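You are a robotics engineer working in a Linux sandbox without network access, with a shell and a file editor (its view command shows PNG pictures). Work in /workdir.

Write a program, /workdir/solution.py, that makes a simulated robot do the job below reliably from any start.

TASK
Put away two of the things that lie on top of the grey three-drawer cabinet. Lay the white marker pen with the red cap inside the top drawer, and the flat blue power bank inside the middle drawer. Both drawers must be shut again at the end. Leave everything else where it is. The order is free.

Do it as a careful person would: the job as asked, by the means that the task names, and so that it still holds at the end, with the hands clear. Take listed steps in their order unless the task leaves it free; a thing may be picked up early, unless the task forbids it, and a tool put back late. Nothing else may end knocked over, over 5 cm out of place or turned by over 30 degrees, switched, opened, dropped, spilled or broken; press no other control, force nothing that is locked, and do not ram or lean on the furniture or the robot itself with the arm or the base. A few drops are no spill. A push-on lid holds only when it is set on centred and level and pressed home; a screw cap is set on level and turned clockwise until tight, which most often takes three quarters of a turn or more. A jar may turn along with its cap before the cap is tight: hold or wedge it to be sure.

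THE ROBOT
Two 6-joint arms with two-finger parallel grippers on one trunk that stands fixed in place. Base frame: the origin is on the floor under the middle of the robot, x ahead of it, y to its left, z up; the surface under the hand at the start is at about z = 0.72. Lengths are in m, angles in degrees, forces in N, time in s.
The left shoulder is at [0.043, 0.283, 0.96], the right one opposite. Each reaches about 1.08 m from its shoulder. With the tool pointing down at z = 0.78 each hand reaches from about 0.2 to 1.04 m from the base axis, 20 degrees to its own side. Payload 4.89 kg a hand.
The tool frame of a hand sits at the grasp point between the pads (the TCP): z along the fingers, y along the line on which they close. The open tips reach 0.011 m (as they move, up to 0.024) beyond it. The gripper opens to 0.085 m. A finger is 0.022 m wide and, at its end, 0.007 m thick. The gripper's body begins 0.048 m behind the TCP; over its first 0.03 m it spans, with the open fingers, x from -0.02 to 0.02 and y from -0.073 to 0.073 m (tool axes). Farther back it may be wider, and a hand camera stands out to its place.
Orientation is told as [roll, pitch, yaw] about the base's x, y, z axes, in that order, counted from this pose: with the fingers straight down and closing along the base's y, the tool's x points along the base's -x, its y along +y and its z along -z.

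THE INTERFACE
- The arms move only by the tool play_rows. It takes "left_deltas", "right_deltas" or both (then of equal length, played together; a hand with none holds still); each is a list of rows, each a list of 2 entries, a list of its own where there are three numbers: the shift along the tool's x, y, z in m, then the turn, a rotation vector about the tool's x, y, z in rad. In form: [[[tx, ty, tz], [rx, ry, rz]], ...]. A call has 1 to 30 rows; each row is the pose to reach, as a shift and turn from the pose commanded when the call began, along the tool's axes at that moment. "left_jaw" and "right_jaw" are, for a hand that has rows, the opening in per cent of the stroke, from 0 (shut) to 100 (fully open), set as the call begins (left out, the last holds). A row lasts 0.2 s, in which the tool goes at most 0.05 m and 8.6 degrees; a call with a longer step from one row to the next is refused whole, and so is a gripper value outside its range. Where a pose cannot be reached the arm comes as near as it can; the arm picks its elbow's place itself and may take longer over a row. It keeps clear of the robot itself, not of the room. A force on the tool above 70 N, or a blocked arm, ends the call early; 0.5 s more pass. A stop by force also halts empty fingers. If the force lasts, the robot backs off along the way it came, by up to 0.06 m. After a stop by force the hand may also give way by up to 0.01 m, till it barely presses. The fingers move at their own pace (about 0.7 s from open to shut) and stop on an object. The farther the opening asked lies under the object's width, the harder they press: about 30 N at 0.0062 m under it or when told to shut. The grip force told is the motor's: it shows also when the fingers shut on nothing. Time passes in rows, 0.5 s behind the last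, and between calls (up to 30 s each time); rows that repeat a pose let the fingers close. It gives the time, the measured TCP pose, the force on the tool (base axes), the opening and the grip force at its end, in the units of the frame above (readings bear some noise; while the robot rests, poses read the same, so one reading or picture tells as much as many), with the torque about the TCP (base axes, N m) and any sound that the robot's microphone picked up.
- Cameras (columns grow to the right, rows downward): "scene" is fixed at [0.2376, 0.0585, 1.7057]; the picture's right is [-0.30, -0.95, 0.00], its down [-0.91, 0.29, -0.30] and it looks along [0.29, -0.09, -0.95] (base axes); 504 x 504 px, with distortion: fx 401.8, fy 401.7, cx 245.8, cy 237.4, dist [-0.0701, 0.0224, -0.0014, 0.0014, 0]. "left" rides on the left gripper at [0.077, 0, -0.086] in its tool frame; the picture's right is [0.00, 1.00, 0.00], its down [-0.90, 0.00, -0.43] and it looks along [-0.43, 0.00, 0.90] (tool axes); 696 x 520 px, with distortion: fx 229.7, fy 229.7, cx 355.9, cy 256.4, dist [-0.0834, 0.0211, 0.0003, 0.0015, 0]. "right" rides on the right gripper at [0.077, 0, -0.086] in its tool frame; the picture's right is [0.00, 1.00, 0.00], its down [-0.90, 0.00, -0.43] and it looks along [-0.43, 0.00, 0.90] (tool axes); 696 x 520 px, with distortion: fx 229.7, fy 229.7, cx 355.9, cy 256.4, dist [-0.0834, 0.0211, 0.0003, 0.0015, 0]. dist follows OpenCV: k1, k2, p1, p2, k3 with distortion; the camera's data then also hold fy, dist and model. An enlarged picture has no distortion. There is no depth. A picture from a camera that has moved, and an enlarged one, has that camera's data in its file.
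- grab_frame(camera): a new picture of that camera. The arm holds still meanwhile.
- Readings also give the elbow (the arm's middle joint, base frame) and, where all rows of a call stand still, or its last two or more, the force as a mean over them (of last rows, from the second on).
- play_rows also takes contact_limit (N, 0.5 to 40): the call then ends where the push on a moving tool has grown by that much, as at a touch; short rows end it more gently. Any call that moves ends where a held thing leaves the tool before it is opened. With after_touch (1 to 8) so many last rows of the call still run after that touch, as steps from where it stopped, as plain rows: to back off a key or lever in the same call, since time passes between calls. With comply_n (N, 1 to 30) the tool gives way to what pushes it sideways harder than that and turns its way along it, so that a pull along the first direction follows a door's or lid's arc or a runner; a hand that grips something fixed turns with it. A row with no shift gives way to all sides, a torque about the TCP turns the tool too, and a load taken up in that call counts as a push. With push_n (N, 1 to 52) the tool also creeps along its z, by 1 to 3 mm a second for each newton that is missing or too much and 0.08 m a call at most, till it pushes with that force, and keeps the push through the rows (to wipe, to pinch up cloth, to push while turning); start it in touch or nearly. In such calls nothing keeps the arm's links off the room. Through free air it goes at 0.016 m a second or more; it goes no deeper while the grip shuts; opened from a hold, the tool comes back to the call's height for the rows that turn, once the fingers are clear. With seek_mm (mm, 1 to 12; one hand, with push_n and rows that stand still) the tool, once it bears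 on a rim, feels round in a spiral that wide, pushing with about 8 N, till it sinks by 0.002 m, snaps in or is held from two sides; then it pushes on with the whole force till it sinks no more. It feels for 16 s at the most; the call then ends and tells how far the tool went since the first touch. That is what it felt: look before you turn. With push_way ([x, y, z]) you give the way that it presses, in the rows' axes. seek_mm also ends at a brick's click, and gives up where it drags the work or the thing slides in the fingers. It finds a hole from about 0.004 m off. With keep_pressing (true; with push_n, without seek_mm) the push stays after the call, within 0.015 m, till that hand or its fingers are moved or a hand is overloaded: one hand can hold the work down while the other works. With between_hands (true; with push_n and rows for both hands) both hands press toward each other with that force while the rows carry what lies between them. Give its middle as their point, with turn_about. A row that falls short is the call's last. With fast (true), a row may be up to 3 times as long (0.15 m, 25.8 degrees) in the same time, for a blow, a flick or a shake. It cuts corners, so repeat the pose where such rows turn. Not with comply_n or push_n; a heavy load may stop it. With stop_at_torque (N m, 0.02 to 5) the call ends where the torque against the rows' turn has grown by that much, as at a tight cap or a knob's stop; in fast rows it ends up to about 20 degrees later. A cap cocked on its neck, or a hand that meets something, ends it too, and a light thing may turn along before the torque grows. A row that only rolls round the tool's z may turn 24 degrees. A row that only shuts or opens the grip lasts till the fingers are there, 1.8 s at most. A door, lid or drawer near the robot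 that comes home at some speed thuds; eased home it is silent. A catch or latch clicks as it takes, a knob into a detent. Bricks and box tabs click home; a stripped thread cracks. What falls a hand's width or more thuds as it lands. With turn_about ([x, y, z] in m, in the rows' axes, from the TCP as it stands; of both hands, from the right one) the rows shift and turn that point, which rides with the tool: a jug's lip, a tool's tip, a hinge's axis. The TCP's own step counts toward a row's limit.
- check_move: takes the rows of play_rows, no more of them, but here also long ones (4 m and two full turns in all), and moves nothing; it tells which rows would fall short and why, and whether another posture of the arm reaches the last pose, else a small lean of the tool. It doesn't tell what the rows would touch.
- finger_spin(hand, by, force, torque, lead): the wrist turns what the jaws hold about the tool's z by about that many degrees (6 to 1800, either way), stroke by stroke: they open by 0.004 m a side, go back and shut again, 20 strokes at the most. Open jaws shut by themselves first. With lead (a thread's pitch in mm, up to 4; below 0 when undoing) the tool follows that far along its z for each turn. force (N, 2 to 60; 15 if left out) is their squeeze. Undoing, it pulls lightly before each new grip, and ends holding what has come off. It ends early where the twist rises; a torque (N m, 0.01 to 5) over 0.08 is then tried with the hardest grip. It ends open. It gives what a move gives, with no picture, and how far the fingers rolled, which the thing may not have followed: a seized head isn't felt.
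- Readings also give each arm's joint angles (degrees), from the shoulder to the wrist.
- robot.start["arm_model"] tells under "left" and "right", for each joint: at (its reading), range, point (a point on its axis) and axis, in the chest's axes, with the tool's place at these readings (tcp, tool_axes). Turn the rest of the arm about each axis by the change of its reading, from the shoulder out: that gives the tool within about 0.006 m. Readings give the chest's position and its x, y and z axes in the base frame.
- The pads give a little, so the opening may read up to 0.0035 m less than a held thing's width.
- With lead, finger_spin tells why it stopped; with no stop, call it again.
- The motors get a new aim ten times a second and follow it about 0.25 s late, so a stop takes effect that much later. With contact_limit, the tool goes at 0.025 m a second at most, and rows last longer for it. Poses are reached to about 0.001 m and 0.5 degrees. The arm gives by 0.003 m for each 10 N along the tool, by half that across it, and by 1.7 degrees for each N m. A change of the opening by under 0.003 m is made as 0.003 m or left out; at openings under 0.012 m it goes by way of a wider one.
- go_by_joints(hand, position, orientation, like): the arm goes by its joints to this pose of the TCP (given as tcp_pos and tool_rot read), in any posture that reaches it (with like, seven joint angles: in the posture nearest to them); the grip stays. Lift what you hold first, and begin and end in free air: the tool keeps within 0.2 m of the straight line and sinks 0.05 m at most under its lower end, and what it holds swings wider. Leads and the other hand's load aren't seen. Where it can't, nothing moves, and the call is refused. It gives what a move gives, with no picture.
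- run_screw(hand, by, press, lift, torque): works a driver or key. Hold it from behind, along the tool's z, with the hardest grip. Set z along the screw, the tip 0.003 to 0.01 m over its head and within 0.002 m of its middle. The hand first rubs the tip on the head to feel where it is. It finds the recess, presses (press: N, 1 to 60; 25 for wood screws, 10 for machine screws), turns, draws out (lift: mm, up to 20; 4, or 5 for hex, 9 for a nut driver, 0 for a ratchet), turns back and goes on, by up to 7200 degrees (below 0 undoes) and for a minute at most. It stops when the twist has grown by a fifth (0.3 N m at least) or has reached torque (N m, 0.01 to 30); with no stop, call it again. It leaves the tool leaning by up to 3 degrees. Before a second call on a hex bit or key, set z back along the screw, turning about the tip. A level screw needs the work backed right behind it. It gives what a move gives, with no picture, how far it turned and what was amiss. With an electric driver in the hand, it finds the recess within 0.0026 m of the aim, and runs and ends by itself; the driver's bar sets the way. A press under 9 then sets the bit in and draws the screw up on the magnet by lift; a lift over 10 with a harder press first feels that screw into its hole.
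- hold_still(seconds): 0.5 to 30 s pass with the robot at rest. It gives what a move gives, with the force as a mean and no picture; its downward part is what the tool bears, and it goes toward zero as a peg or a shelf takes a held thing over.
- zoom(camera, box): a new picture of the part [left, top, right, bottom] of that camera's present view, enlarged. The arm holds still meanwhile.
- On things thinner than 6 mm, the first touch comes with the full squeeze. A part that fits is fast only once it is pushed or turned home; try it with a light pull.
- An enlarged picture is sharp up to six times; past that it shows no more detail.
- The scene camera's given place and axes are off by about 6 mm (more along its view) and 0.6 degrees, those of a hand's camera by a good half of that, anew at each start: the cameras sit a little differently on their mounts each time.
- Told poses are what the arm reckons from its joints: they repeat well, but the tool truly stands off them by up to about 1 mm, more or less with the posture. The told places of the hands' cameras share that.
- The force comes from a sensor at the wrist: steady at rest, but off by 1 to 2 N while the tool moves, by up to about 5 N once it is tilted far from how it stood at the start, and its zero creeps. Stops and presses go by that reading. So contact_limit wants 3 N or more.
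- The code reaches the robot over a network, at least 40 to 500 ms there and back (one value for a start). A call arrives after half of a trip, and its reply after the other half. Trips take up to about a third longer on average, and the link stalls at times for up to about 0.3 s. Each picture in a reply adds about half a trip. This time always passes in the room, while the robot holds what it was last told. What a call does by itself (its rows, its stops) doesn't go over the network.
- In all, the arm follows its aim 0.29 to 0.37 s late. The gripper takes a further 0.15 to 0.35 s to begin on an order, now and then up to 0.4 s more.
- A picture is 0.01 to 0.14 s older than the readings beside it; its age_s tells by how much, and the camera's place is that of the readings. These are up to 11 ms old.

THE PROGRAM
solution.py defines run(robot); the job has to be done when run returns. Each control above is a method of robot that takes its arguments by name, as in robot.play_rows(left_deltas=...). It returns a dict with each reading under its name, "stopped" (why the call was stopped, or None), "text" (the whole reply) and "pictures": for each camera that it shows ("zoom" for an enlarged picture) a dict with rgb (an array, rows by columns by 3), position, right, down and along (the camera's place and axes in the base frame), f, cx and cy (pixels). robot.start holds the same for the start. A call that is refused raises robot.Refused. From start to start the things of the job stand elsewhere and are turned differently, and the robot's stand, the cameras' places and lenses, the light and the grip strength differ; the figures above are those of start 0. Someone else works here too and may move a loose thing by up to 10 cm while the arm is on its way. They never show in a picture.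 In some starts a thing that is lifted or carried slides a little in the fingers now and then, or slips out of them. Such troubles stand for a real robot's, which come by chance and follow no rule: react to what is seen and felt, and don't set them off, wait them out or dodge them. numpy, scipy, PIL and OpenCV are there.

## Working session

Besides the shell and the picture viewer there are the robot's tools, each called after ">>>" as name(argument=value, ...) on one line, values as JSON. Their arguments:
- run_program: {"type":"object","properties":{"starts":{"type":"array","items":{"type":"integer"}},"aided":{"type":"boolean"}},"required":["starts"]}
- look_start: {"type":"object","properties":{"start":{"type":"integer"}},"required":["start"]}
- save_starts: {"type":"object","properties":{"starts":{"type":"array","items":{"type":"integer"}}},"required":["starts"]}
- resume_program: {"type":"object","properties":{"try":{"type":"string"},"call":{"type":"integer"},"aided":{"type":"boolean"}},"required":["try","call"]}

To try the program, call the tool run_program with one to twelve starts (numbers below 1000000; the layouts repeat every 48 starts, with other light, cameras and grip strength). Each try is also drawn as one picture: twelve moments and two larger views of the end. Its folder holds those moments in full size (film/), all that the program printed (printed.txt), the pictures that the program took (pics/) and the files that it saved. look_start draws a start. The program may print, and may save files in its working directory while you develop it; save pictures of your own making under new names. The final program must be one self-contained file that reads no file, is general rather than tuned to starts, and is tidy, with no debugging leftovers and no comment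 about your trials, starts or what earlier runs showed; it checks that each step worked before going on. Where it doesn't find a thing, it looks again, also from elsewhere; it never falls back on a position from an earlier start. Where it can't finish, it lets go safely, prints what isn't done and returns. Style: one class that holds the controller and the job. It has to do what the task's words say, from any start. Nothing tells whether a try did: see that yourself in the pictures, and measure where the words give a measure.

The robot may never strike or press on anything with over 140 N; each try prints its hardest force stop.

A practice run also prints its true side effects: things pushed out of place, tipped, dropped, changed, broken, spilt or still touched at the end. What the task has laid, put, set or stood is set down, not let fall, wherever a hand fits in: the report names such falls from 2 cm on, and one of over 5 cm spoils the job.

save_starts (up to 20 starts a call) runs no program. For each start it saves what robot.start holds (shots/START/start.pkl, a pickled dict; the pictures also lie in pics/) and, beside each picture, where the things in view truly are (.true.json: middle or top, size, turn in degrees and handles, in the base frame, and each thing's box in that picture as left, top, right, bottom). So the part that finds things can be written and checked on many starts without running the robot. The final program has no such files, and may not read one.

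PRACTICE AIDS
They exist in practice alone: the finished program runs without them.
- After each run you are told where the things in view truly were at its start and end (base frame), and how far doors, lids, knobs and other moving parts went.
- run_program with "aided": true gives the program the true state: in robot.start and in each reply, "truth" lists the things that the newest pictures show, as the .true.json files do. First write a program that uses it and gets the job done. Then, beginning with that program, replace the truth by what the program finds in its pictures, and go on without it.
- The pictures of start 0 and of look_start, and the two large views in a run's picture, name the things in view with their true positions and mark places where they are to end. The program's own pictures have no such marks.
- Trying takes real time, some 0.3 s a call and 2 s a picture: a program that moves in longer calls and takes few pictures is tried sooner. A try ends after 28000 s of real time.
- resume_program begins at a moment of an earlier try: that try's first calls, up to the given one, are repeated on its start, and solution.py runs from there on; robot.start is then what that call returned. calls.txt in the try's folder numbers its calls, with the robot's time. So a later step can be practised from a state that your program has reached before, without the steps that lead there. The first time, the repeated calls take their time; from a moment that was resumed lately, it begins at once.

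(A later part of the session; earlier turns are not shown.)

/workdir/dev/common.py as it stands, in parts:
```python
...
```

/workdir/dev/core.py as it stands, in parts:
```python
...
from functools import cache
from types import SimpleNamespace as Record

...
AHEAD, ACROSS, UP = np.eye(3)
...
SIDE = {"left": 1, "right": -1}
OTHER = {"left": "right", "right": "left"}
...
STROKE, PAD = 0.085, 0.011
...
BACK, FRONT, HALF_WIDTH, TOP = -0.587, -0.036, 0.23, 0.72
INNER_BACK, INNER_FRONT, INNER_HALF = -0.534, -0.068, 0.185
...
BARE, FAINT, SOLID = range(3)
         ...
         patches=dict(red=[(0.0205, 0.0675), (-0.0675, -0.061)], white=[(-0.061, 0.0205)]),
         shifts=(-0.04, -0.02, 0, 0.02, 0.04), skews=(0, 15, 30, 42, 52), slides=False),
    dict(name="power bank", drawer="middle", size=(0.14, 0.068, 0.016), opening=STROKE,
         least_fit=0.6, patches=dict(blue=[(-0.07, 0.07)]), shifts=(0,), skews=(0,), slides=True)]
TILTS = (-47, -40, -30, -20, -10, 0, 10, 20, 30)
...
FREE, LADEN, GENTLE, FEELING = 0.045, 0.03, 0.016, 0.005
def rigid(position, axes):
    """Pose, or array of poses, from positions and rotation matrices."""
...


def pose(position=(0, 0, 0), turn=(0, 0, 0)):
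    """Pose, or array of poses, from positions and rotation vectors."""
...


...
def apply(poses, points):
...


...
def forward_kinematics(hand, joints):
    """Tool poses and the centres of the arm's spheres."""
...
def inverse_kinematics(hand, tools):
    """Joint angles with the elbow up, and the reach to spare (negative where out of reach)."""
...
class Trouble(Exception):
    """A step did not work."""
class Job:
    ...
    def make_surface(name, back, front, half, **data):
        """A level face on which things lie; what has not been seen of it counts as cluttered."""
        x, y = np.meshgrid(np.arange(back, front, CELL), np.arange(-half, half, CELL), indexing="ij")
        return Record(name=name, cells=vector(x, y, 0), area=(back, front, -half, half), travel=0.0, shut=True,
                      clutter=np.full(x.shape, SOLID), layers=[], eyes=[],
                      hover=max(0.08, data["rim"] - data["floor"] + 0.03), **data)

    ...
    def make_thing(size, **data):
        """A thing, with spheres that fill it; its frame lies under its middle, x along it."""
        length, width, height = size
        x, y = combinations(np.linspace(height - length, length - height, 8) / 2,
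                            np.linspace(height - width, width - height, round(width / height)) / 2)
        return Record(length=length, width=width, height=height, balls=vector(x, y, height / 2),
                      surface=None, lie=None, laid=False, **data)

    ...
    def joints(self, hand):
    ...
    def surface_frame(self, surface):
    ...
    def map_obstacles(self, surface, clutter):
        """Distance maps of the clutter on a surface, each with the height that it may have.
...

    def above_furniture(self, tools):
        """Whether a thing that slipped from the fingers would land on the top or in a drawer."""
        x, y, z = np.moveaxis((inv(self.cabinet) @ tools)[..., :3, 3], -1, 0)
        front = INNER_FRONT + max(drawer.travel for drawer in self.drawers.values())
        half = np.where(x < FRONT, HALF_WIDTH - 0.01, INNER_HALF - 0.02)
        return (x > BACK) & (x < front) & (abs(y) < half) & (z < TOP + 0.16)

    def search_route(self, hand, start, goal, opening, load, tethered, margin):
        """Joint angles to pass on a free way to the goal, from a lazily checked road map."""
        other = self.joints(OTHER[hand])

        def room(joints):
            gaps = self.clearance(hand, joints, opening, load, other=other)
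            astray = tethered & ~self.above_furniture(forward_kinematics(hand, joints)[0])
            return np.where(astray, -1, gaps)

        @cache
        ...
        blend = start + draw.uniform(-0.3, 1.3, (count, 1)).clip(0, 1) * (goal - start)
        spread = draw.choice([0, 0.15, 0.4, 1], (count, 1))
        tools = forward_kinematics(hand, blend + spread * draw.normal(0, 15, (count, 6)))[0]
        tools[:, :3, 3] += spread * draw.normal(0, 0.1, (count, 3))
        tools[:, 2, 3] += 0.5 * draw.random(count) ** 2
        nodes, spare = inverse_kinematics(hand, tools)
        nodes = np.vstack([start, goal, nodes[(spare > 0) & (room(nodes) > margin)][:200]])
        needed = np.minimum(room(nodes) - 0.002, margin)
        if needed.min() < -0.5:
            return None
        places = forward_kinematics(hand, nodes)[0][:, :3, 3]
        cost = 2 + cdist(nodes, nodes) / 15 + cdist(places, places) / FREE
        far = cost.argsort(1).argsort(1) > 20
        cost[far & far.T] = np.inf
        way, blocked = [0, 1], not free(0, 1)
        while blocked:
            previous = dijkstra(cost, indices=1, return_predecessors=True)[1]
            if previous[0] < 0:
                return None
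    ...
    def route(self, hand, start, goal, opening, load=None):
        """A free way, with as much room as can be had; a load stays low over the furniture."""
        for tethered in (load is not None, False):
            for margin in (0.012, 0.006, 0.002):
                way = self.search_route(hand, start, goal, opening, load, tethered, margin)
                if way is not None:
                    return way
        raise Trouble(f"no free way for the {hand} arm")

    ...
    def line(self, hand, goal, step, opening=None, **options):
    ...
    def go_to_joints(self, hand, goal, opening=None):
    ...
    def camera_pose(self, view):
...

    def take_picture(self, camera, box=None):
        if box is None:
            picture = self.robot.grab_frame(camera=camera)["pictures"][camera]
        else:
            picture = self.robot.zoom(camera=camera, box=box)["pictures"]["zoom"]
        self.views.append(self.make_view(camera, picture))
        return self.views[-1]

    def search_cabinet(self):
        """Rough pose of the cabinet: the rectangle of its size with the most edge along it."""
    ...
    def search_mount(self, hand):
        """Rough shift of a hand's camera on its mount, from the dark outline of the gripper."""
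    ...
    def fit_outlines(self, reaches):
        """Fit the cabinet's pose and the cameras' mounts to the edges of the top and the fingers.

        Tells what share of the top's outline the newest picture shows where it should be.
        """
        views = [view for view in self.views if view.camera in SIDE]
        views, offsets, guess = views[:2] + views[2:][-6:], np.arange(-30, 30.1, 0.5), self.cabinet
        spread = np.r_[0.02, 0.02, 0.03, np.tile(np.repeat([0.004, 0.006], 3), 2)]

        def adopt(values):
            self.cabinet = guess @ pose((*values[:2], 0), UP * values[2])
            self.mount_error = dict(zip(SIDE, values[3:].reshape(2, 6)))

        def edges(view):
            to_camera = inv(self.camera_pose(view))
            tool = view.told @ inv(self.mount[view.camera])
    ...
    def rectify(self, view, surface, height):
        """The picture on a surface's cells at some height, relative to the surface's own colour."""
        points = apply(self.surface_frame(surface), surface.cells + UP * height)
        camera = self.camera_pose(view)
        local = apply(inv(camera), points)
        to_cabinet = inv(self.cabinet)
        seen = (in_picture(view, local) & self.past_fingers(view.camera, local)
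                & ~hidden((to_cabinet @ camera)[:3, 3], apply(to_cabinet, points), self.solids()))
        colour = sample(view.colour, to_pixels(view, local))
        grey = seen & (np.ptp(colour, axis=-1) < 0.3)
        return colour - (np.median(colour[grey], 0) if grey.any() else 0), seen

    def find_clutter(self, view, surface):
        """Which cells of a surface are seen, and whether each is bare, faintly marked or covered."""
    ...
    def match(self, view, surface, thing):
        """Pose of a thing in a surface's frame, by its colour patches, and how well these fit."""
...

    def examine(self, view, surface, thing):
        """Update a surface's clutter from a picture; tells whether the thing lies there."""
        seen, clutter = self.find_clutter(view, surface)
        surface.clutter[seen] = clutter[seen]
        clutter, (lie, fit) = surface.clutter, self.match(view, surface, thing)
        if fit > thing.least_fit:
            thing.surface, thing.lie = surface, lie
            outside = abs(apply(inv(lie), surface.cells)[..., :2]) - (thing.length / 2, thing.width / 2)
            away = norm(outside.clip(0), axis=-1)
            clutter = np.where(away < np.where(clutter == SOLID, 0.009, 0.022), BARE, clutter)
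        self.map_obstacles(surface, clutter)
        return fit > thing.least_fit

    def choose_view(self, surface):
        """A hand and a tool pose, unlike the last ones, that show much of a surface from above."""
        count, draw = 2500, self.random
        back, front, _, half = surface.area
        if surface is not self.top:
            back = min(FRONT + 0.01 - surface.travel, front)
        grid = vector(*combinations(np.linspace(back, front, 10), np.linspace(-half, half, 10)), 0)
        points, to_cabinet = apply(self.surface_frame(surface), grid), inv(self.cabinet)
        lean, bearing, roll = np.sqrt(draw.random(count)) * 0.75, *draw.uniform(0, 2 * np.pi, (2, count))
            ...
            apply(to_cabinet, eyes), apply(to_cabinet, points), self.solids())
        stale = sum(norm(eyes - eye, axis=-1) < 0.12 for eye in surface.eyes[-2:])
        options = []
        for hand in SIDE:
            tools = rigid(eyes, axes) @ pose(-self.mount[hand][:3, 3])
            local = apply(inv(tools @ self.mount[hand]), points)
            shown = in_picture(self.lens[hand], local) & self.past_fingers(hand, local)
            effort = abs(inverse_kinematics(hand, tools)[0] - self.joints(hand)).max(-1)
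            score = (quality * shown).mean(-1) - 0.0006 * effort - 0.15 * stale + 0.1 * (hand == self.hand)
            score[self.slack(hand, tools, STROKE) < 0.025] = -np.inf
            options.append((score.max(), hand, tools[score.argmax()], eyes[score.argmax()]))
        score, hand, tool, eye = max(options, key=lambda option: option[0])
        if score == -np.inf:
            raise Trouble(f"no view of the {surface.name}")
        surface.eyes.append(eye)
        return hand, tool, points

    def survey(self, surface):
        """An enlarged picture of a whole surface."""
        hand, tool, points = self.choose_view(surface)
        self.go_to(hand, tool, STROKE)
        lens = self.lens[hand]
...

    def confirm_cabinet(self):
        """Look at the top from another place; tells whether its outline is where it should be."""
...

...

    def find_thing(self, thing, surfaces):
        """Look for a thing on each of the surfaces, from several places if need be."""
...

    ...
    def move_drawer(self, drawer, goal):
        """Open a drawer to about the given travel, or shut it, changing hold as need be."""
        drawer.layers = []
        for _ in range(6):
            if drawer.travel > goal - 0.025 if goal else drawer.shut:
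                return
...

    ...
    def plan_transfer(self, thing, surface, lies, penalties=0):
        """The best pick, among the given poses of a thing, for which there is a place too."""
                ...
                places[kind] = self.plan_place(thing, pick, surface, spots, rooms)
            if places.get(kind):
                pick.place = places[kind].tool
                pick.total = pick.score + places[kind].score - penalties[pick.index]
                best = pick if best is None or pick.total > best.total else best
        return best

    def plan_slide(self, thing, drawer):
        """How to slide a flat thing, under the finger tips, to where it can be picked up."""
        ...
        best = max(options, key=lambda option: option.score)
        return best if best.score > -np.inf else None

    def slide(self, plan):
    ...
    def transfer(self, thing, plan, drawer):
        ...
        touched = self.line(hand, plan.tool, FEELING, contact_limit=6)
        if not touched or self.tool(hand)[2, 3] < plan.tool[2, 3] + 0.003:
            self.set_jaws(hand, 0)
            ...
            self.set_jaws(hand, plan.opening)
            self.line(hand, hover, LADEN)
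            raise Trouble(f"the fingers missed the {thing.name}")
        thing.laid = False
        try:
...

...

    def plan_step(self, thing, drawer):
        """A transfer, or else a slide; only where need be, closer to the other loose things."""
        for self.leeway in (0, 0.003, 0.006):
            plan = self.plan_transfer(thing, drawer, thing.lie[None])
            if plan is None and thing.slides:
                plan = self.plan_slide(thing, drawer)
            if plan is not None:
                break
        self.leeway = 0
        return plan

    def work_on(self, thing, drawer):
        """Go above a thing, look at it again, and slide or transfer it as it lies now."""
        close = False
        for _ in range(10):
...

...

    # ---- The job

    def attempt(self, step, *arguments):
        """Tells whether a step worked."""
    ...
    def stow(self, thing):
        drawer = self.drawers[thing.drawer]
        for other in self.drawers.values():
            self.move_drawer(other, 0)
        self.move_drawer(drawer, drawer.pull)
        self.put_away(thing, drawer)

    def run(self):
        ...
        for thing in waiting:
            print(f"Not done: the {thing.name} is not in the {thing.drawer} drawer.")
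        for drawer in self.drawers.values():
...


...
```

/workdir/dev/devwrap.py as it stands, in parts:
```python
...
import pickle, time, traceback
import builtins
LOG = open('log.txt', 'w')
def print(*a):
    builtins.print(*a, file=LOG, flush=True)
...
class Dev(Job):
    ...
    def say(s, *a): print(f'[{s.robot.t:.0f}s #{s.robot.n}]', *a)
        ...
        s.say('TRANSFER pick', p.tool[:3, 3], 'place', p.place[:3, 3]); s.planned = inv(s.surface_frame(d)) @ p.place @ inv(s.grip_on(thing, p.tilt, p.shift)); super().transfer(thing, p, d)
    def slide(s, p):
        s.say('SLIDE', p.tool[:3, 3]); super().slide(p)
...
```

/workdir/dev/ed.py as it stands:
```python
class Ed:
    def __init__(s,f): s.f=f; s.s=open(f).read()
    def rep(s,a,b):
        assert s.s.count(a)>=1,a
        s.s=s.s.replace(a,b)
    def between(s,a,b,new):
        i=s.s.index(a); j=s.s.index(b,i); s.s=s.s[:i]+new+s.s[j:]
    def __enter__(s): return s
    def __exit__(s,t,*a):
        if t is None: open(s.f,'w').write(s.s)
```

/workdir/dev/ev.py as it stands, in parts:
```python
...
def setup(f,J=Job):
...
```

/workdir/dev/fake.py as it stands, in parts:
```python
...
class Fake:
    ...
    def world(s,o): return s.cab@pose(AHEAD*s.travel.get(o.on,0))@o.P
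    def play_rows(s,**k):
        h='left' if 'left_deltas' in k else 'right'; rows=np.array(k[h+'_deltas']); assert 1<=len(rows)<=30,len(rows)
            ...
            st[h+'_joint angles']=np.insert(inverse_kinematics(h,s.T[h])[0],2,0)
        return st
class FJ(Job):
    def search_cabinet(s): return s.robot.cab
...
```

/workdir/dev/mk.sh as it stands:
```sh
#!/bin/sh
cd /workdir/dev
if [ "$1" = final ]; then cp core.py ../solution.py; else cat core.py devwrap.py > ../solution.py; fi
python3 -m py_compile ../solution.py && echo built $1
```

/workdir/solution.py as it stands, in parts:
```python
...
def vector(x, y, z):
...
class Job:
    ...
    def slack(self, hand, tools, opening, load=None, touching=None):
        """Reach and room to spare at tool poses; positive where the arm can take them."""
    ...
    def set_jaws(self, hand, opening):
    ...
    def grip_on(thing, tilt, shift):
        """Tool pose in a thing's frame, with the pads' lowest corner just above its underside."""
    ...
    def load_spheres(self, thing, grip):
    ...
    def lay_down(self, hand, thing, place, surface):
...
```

```bash
cd /workdir/dev && cat > t2.py <<'E'
from ev import *
# residual, in the camera frame, of every match against truth: angle x, y in mrad and distance
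for run in sys.argv[1:]:
  print(run)
  for f in sorted(glob.glob(f'../runs/{run}/e*.pkl')):
    j,v,s,th,d=setup(f)
    if d['lie'] is None: continue
    W=(j.surface_frame(s)@d['lie']@pose(UP*th.height/2))[:3,3]
    c=[t for t in v.truth or [] if t['name']=={'marker':'marker pen'}.get(th.name,th.name) and norm(t['centre']-W)<.04]
    if not c: continue
    a,b=apply(inv(j.camera_pose(v)),np.array([W,c[0]['centre']]))
    print('  ',f[-7:-4],v.camera,'zoom' if v.size[1]!=520 or v.focal[0]>260 else 'full','dist %.2f'%norm(a),'at',a[:2]/a[2],'res mrad',1e3*np.cross(a/norm(a),b/norm(b)),'mount',1e3*j.mount_error[v.camera])
E
python3 t2.py 008_start539 008_start540 008_start531
```

```text
008_start539
   e01 left zoom dist 0.52 at [-0.128 -0.745] res mrad [35.02  -7.837 -1.358] mount [ 3.198  5.05   8.767 -4.383 -2.409 -8.829]
   e02 right full dist 0.22 at [ 0.078 -0.053] res mrad [ 4.419 -2.333 -0.471] mount [ 1.191  1.092  1.473 -1.191  0.123 -1.759]
   e03 right zoom dist 0.59 at [ 0.178 -0.925] res mrad [2.259 0.837 0.371] mount [ 1.191  1.092  1.473 -1.191  0.123 -1.759]
   e04 right full dist 0.24 at [ 0.002 -0.029] res mrad [ 8.413  0.313 -0.004] mount [ 1.191  1.092  1.473 -1.191  0.123 -1.759]
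   e05 right zoom dist 0.46 at [ 0.157 -0.332] res mrad [-1.059 -4.087 -1.189] mount [ 1.191  1.092  1.473 -1.191  0.123 -1.759]
   e07 left zoom dist 0.67 at [-0.348 -0.607] res mrad [ 29.834 -11.044   3.693] mount [ 3.198  5.05   8.767 -4.383 -2.409 -8.829]
   e08 right full dist 0.22 at [ 0.087 -0.037] res mrad [-5.348 -7.48   0.188] mount [ 1.191  1.092  1.473 -1.191  0.123 -1.759]
   e09 right zoom dist 0.42 at [-0.181 -0.612] res mrad [-3.334 -4.328 -3.252] mount [ 1.191  1.092  1.473 -1.191  0.123 -1.759]
008_start540
   e01 left zoom dist 0.61 at [-0.008 -0.992] res mrad [-22.784   6.81    6.57 ] mount [ 1.08  -2.661 -3.287  5.22   1.148  4.585]
   e02 right full dist 0.21 at [ 0.03  -0.129] res mrad [16.942  0.899 -0.394] mount [ 3.873  0.462  4.891  3.818  5.435 -1.121]
   e03 right zoom dist 0.50 at [ 0.003 -0.034] res mrad [ 1.498 -0.648 -0.026] mount [ 3.873  0.462  4.891  3.818  5.435 -1.121]
   e04 right full dist 0.21 at [-0.032 -0.067] res mrad [17.074  1.95   0.678] mount [ 3.873  0.462  4.891  3.818  5.435 -1.121]
   e05 right zoom dist 0.48 at [-0.145 -0.463] res mrad [0.278 0.396 0.224] mount [ 3.873  0.462  4.891  3.818  5.435 -1.121]
   e07 left zoom dist 0.52 at [-0.599 -0.478] res mrad [-19.097  14.54   -4.492] mount [ 1.08  -2.661 -3.287  5.22   1.148  4.585]
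   e08 right full dist 0.19 at [ 0.04  -0.246] res mrad [-2.163  1.034  0.34 ] mount [ 3.873  0.462  4.891  3.818  5.435 -1.121]
   e09 right zoom dist 0.46 at [ 0.088 -0.36 ] res mrad [ 2.287 -2.252 -1.011] mount [ 3.873  0.462  4.891  3.818  5.435 -1.121]
008_start531
   e01 left zoom dist 0.56 at [ 0.039 -0.642] res mrad [7.064 1.275 0.543] mount [ 2.    -2.03  -3.841 -7.496 -5.614 -8.204]
   e02 right full dist 0.22 at [ 0.012 -0.107] res mrad [ 7.409 -9.181 -1.071] mount [-0.217  0.077 -1.007 -6.822 -2.358 -3.849]
   e03 right zoom dist 0.59 at [-0.004 -0.48 ] res mrad [-0.388 -2.539 -1.221] mount [-0.217  0.077 -1.007 -6.822 -2.358 -3.849]
   e04 right full dist 0.22 at [ 0.011 -0.088] res mrad [ 6.457 -7.499 -0.725] mount [-0.217  0.077 -1.007 -6.822 -2.358 -3.849]
   e05 right zoom dist 0.47 at [-0.067 -0.582] res mrad [ 3.111 -2.536 -1.269] mount [-0.217  0.077 -1.007 -6.822 -2.358 -3.849]
   e07 left zoom dist 0.55 at [-0.646 -0.563] res mrad [11.201 -0.447  6.979] mount [ 2.    -2.03  -3.841 -7.496 -5.614 -8.204]
   e08 right full dist 0.24 at [0.039 0.092] res mrad [-0.07  -3.47   0.323] mount [-0.217  0.077 -1.007 -6.822 -2.358 -3.849]
   e09 right full dist 0.24 at [-0.002  0.087] res mrad [-4.246 -1.086  0.087] mount [-0.217  0.077 -1.007 -6.822 -2.358 -3.849]
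   e10 left full dist 0.22 at [-0.02  -0.004] res mrad [11.156 15.912  0.294] mount [ 2.    -2.03  -3.841 -7.496 -5.614 -8.204]
   e11 left zoom dist 0.52 at [ 0.118 -0.557] res mrad [5.426 9.563 4.692] mount [ 2.    -2.03  -3.841 -7.496 -5.614 -8.204]
```

```bash
cd /workdir/dev && export OMP_NUM_THREADS=1 OPENBLAS_NUM_THREADS=1 && cp core.py core_v1.py && python3 - <<'E'
from ed import Ed
with Ed('core.py') as e:
    # tether
    e.between('    def above_furniture(','    def search_route(','''    def shelter(self, hand, joints):
        """How safely a thing that slipped from the fingers would land on the top or in a drawer."""
        tools = inv(self.cabinet) @ forward_kinematics(hand, joints)[0]
        x, y, z = np.moveaxis(tools[..., :3, 3], -1, 0)
        front = INNER_FRONT + max(drawer.travel for drawer in self.drawers.values())
        half = np.where(x < FRONT, HALF_WIDTH, INNER_HALF)
        return np.min([x - BACK, front - x, half - abs(y), TOP + 0.22 - z], 0)

''')
    e.rep('load, tethered, margin):','load, shelter, margin):')
    e.rep('''            astray = tethered & ~self.above_furniture(forward_kinematics(hand, joints)[0])
            return np.where(astray, -1, gaps)
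''','''            return np.where(self.shelter(hand, joints) < shelter, -1, gaps)
''')
    e.rep('''        if needed.min() < -0.5:
            return None
''','')
    e.between('        for tethered in (load is not None','        raise Trouble(f"no free way','''        at_ends = self.shelter(hand, np.array([start, goal])).min() - 0.01
        sheltered = [] if load is None else [min(at_ends, 0.07), min(at_ends, 0.02)]
        for shelter, margin in product(sheltered + [-np.inf], (0.012, 0.006, 0.002)):
            way = self.search_route(hand, start, goal, opening, load, shelter, margin)
            if way is not None:
                return way
''')
    e.rep('from types import','from itertools import product\nfrom types import')
    # colour reference
    e.rep('''        grey = seen & (np.ptp(colour, axis=-1) < 0.3)
        return colour - (np.median(colour[grey], 0) if grey.any() else 0), seen
''','''        if seen.any():
            saturation = np.ptp(colour[seen], axis=-1)
            colour -= np.median(colour[seen][saturation <= np.median(saturation)], 0)
        return colour, seen
''')
    e.rep('''    def take_picture(self, camera, box=None):
''','''    def take_picture(self, camera, box=None):
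        self.state = self.robot.hold_still(seconds=0.5)
''')
    # views with either or one hand, unlike the last
    e.rep('def choose_view(self, surface):','def choose_view(self, surface, hands):')
    e.rep('''        stale = sum(norm(eyes - eye, axis=-1) < 0.12 for eye in surface.eyes[-2:])
        options = []
        for hand in SIDE:
            tools = rigid(eyes, axes) @ pose(-self.mount[hand][:3, 3])
''','''        options = []
        for hand in hands:
            tools = rigid(eyes, axes) @ pose(-self.mount[hand][:3, 3])
            stale = sum((axes[..., 0] @ last[:3, 0] + 0.3).clip(0) for last in surface.looks[hand][-1:])
''')
    e.rep('''            options.append((score.max(), hand, tools[score.argmax()], eyes[score.argmax()]))
        score, hand, tool, eye = max(options, key=lambda option: option[0])
''','''            options.append((score.max(), hand, tools[score.argmax()]))
        score, hand, tool = max(options, key=lambda option: option[0])
''')
    e.rep('surface.eyes.append(eye)','surface.looks[hand].append(tool)')
    e.rep('layers=[], eyes=[],','layers=[], looks={hand: [] for hand in SIDE},\n                      marked=np.zeros(x.shape, bool),')
    e.rep('''    def survey(self, surface):
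        """An enlarged picture of a whole surface."""
        hand, tool, points = self.choose_view(surface)
''','''    def survey(self, surface, hands=tuple(SIDE)):
        """An enlarged picture of a whole surface."""
        hand, tool, points = self.choose_view(surface, hands)
''')
    e.between('    def confirm_cabinet(','    def find_thing(','''    def confirm_cabinet(self, hands=tuple(SIDE)):
        """Look at the top from another place; tells whether its outline is where it should be."""
        self.survey(self.top, hands)
        return self.fit_outlines((0.025, 0.015, 0.008, 0.004)) > 0.45

    def find_cabinet(self):
        self.mount_error = {hand: self.search_mount(hand) for hand in SIDE}
        for heading in (None, -30, 0, -55):
            if heading is not None:
                for hand in SIDE:
                    self.go_to_joints(hand, np.array([heading, -5, 85, 55, 90, 0]), STROKE)
                for camera in self.lens:
                    self.take_picture(camera)
            self.cabinet = self.search_cabinet()
            self.fit_outlines((0.02, 0.012, 0.006))
            if self.confirm_cabinet():
                for hand in (self.hand, OTHER[self.hand], OTHER[self.hand]):
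                    self.attempt(self.confirm_cabinet, [hand])
                return
        raise Trouble("the cabinet was not found")

''')
    e.rep('np.repeat([0.004, 0.006], 3)','np.repeat([0.004, 0.009], 3)')
    # shadows
    e.between('    def examine(self','    def choose_view(','''    def examine(self, view, surface, thing):
        """Update a surface's clutter from a picture; tells whether the thing lies there.

        Faint marks close to the thing are its shadow, unless they were there before it.
        """
        seen, clutter = self.find_clutter(view, surface)
        surface.clutter[seen] = clutter[seen]
        clutter, (lie, fit) = surface.clutter, self.match(view, surface, thing)
        if fit > thing.least_fit:
            thing.surface, thing.lie = surface, lie
            outside = abs(apply(inv(lie), surface.cells)[..., :2]) - (thing.length / 2, thing.width / 2)
            own = np.where((clutter == SOLID) | surface.marked, 0.009, 0.022)
            clutter = np.where(norm(outside.clip(0), axis=-1) < own, BARE, clutter)
        elif surface is not self.top:
            surface.marked[seen] = ndimage.binary_dilation(clutter != BARE, iterations=4)[seen]
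        self.map_obstacles(surface, clutter)
        return fit > thing.least_fit

''')
    # misses
    e.rep('surface=None, lie=None, laid=False,','surface=None, lie=None, laid=False, misses=[],')
    e.rep('''                effort = abs(inverse_kinematics(hand, tools)[0] - self.joints(hand)).max(-1)
                score = (spare.clip(max=0.012) - 0.0001 * np.maximum(-tilt, 2 * tilt) - 0.00015 * skew - 0.1 * abs(shift)
                         - 0.00002 * effort)
''','''                effort = abs(inverse_kinematics(hand, tools)[0] - self.joints(hand)).max(-1)
                tried = sum(norm(tools[:, :3, 3] - miss, axis=-1) < 0.015 for miss in thing.misses)
                score = (spare.clip(max=0.012) - 0.0001 * np.maximum(-tilt, 2 * tilt) - 0.00015 * skew
                         - thing.balance * abs(shift) - 0.00002 * effort - 0.02 * tried)
''')
    e.rep('''         shifts=(-0.04, -0.02, 0, 0.02, 0.04), skews''','''         shifts=(-0.04, -0.02, 0, 0.02, 0.04), balance=0.1, skews''')
    e.rep('shifts=(0,), skews=(0,), slides=True','shifts=(-0.02, 0, 0.02), balance=0.6,\n         skews=(0,), slides=True')
    e.rep('''            if places.get(kind):
                pick.place = places[kind].tool
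                pick.total = pick.score + places[kind].score - penalties[pick.index]
''','''            place = places.get(kind) or (thing.surface is surface and Record(tool=pick.tool, score=0))
            if place:
                pick.place, pick.total = place.tool, pick.score + place.score - penalties[pick.index]
''')
    e.rep('''        return best if best.score > -np.inf else None
''','''        best.total = pick.total
        return best if best.score > -np.inf else None
''')
    e.rep('''        if not touched or self.tool(hand)[2, 3] < plan.tool[2, 3] + 0.003:''','''        if not touched or self.tool(hand)[2, 3] < plan.tool[2, 3] + 0.003 * (1 + len(thing.misses)):''')
    e.rep('''            self.line(hand, hover, LADEN)
            raise Trouble(f"the fingers missed''','''            self.line(hand, hover, LADEN)
            thing.misses.append(plan.tool[:3, 3])
            raise Trouble(f"the fingers missed''')
    e.between('    def plan_step(','    def work_on(','''    def plan_step(self, thing, drawer):
        """A transfer, or a slide if that clearly helps; if need be, closer to other loose things."""
        for self.leeway in (0, 0.003, 0.006, 0.012):
            plan = self.plan_transfer(thing, drawer, thing.lie[None])
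            if thing.slides and (plan is None or plan.score < 0):
                slide = self.plan_slide(thing, drawer)
                if plan is None or (slide and slide.total > plan.total + 0.008):
                    plan = slide
            if plan is not None:
                break
        self.leeway = 0
        return plan

''')
    e.between('        for _ in range(6):\n            inside','    # ---- The job','''        for _ in range(7):
            self.attempt(self.work_on, thing, drawer)
            self.find_thing(thing, (drawer, self.top) if thing.laid else (self.top, drawer))
            if thing.laid and thing.surface is drawer:
                return
        raise Trouble(f"the {thing.name} could not be put away")

''')
    e.rep('''        for other in self.drawers.values():
            self.move_drawer(other, 0)
''','''        for other in self.drawers.values():
            if other is not drawer:
                self.move_drawer(other, 0)
''')
    e.rep('is not in the {thing.drawer} drawer','is not laid in the {thing.drawer} drawer')
with Ed('fake.py') as e:
    e.rep("    def play_rows(s,**k):","    def hold_still(s,**k): s.t+=.6; return getattr(s,'last',s.st)\n    def play_rows(s,**k):")
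    e.rep("        return st\n","        s.last=st; return st\n")
E
timeout 570 python3 fake.py 0 0 1 2 3 4 9 14 16 21 25 29 45 47 26
```

```text
0/0 ok t287 c98 p14 cpu13 l:bar 0.34 r:mar t0 s0.0 o0.04 [12,41] @-0.26,-0.00 l:bar 0.00 l:bar 0.42 r:SLIDE 0.03 tilt30 r:pow t-30 s0.0 o0.09 [9,21] @-0.30,-0.07 l:bar 0.00 
1/0 ok t303 c112 p14 cpu14 l:bar 0.34 r:mar t0 s0.0 o0.04 [12,41] @-0.27,-0.09 l:bar 0.00 l:bar 0.33 l:pan 0.42 r:SLIDE 0.02 tilt30 r:pow t20 s0.0 o0.09 [8,14] @-0.27,-0.09 r:pan 0.10 r:bar 0.00 
2/0 ok t243 c83 p12 cpu11 l:bar 0.34 l:mar t10 s-0.02 o0.04 [8,37] @-0.26,-0.08 l:bar 0.00 l:bar 0.43 r:pow t20 s0.0 o0.09 [2,13] @-0.27,-0.09 l:bar 0.00 
3/0 ok t319 c114 p14 cpu15 l:bar 0.34 r:mar t0 s0.0 o0.04 [12,41] @-0.27,-0.09 l:bar 0.00 l:bar 0.33 l:pan 0.42 r:SLIDE 0.25 tilt40 l:pow t-10 s0.0 o0.09 [11,29] @-0.26,-0.09 l:pan 0.10 l:bar 0.00 
4/0 ok t276 c103 p12 cpu11 l:bar 0.34 l:mar t0 s0.0 o0.04 [12,40] @-0.27,-0.09 l:bar 0.00 l:bar 0.37 l:pan 0.42 r:pow t-20 s0.0 o0.09 [6,13] @-0.26,-0.08 l:pan 0.10 l:bar 0.00 
9/0 ok t263 c87 p12 cpu10 l:bar 0.34 r:mar t10 s-0.04 o0.04 [-3,26] @-0.26,-0.05 l:bar 0.00 l:bar 0.42 r:pow t20 s0.0 o0.09 [6,6] @-0.25,-0.10 l:bar 0.00 
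14/0 ok t331 c131 p14 cpu13 r:bar 0.15 r:pan 0.34 l:mar t-40 s0.02 o0.04 [6,33] @-0.26,0.03 l:pan 0.08 l:bar 0.00 l:bar 0.15 l:pan 0.35 l:SLIDE 0.03 tilt30 l:pow t-10 s0.0 o0.09 [11,28] @-0.26,-0.10 l:pan 0.10 l:bar 0.00 
16/0 ok t355 c133 p14 cpu13 r:bar 0.23 r:pan 0.34 l:mar t-40 s0.0 o0.05 [5,32] @-0.26,0.02 l:pan 0.06 l:bar 0.00 r:bar 0.21 r:pan 0.41 l:SLIDE 0.19 tilt48 l:pow t-10 s0.0 o0.09 [11,29] @-0.26,-0.09 r:pan 0.14 r:bar 0.00 
21/0 ok t303 c103 p14 cpu12 l:bar 0.34 r:mar t-30 s0.02 o0.05 [5,30] @-0.28,0.01 r:bar 0.00 l:bar 0.42 r:SLIDE 0.04 tilt30 r:pow t20 s0.0 o0.09 [8,12] @-0.26,-0.10 l:bar 0.00 
25/0 ok t303 c120 p12 cpu10 r:bar 0.15 r:pan 0.34 l:mar t-40 s0.0 o0.08 [1,29] @-0.25,-0.08 l:pan 0.08 l:bar 0.00 l:bar 0.15 l:pan 0.35 r:pow t-20 s0.0 o0.09 [10,30] @-0.28,-0.09 r:pan 0.10 r:bar 0.00 
29/0 ok t253 c87 p12 cpu10 l:bar 0.34 r:mar t0 s0.0 o0.04 [12,41] @-0.26,-0.10 r:bar 0.00 r:bar 0.42 r:pow t-10 s0.0 o0.09 [10,29] @-0.27,-0.10 r:bar 0.00 
45/0 ok t241 c83 p12 cpu11 l:bar 0.34 r:mar t0 s0.0 o0.04 [12,40] @-0.26,-0.00 r:bar 0.00 r:bar 0.42 r:pow t-30 s0.0 o0.09 [9,20] @-0.29,-0.08 r:bar 0.00 
47/0 ok t281 c95 p14 cpu13 l:bar 0.34 r:mar t0 s0.0 o0.04 [12,41] @-0.26,-0.00 l:bar 0.00 l:bar 0.42 r:SLIDE 0.01 tilt30 r:pow t20 s0.0 o0.09 [8,8] @-0.25,-0.10 l:bar 0.00 
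26/0 ok t355 c134 p14 cpu13 r:bar 0.21 r:pan 0.34 l:mar t30 s-0.04 o0.04 [-0,26] @-0.25,-0.07 l:pan 0.06 l:bar 0.00 r:bar 0.21 r:pan 0.41 l:SLIDE 0.06 tilt40 l:pow t-10 s0.0 o0.09 [11,30] @-0.27,-0.10 l:pan 0.10 l:bar 0.00 
```

```bash
cd /workdir/dev && python3 - <<'E'
from ed import Ed
with Ed('devwrap.py') as e:
    e.rep("    def slide(s, p):","""    def lay_down(s, hand, thing, place, surface):
        if DROP and not hasattr(thing, 'dropped'):
            thing.dropped = True; rng = np.random.default_rng(int(abs(s.cabinet[0, 3]) * 1e7)); T = s.tool(hand)
            load = s.load_spheres(thing, s.grip_on(thing, 0, 0)); G = T
            for k in range(300):
                c = apply(s.surface_frame(surface), vector(rng.uniform(-.05 - surface.travel, -.12), rng.uniform(-.13, .13), 0)[None])[0]
                g = pose((c - T[:3, 3]) * (1, 1, 0)) @ T @ pose(turn=UP * rng.uniform(-.6, .6))
                if s.slack(hand, np.array([g, (g + T) / 2]), STROKE, load).min() > .005: G = g; break
            s.line(hand, G, LADEN); s.say('DROP at', (inv(s.surface_frame(surface)) @ G)[:3, 3])
            s.set_jaws(hand, STROKE); s.set_jaws(hand, 0); raise Trouble('TESTDROP')
        super().lay_down(hand, thing, place, surface)
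    def slide(s, p):""")
    e.rep("import builtins\n","import builtins\nDROP = False\n")
E
sed -i 's/^python3 -m py_compile/[ "$1" = drop ] \&\& sed -i "s,^DROP = False,DROP = True," ..\/solution.py\npython3 -m py_compile/' mk.sh; ./mk.sh drop; grep -n "^DROP" ../solution.py
```

```text
built drop
1164:DROP = True
```

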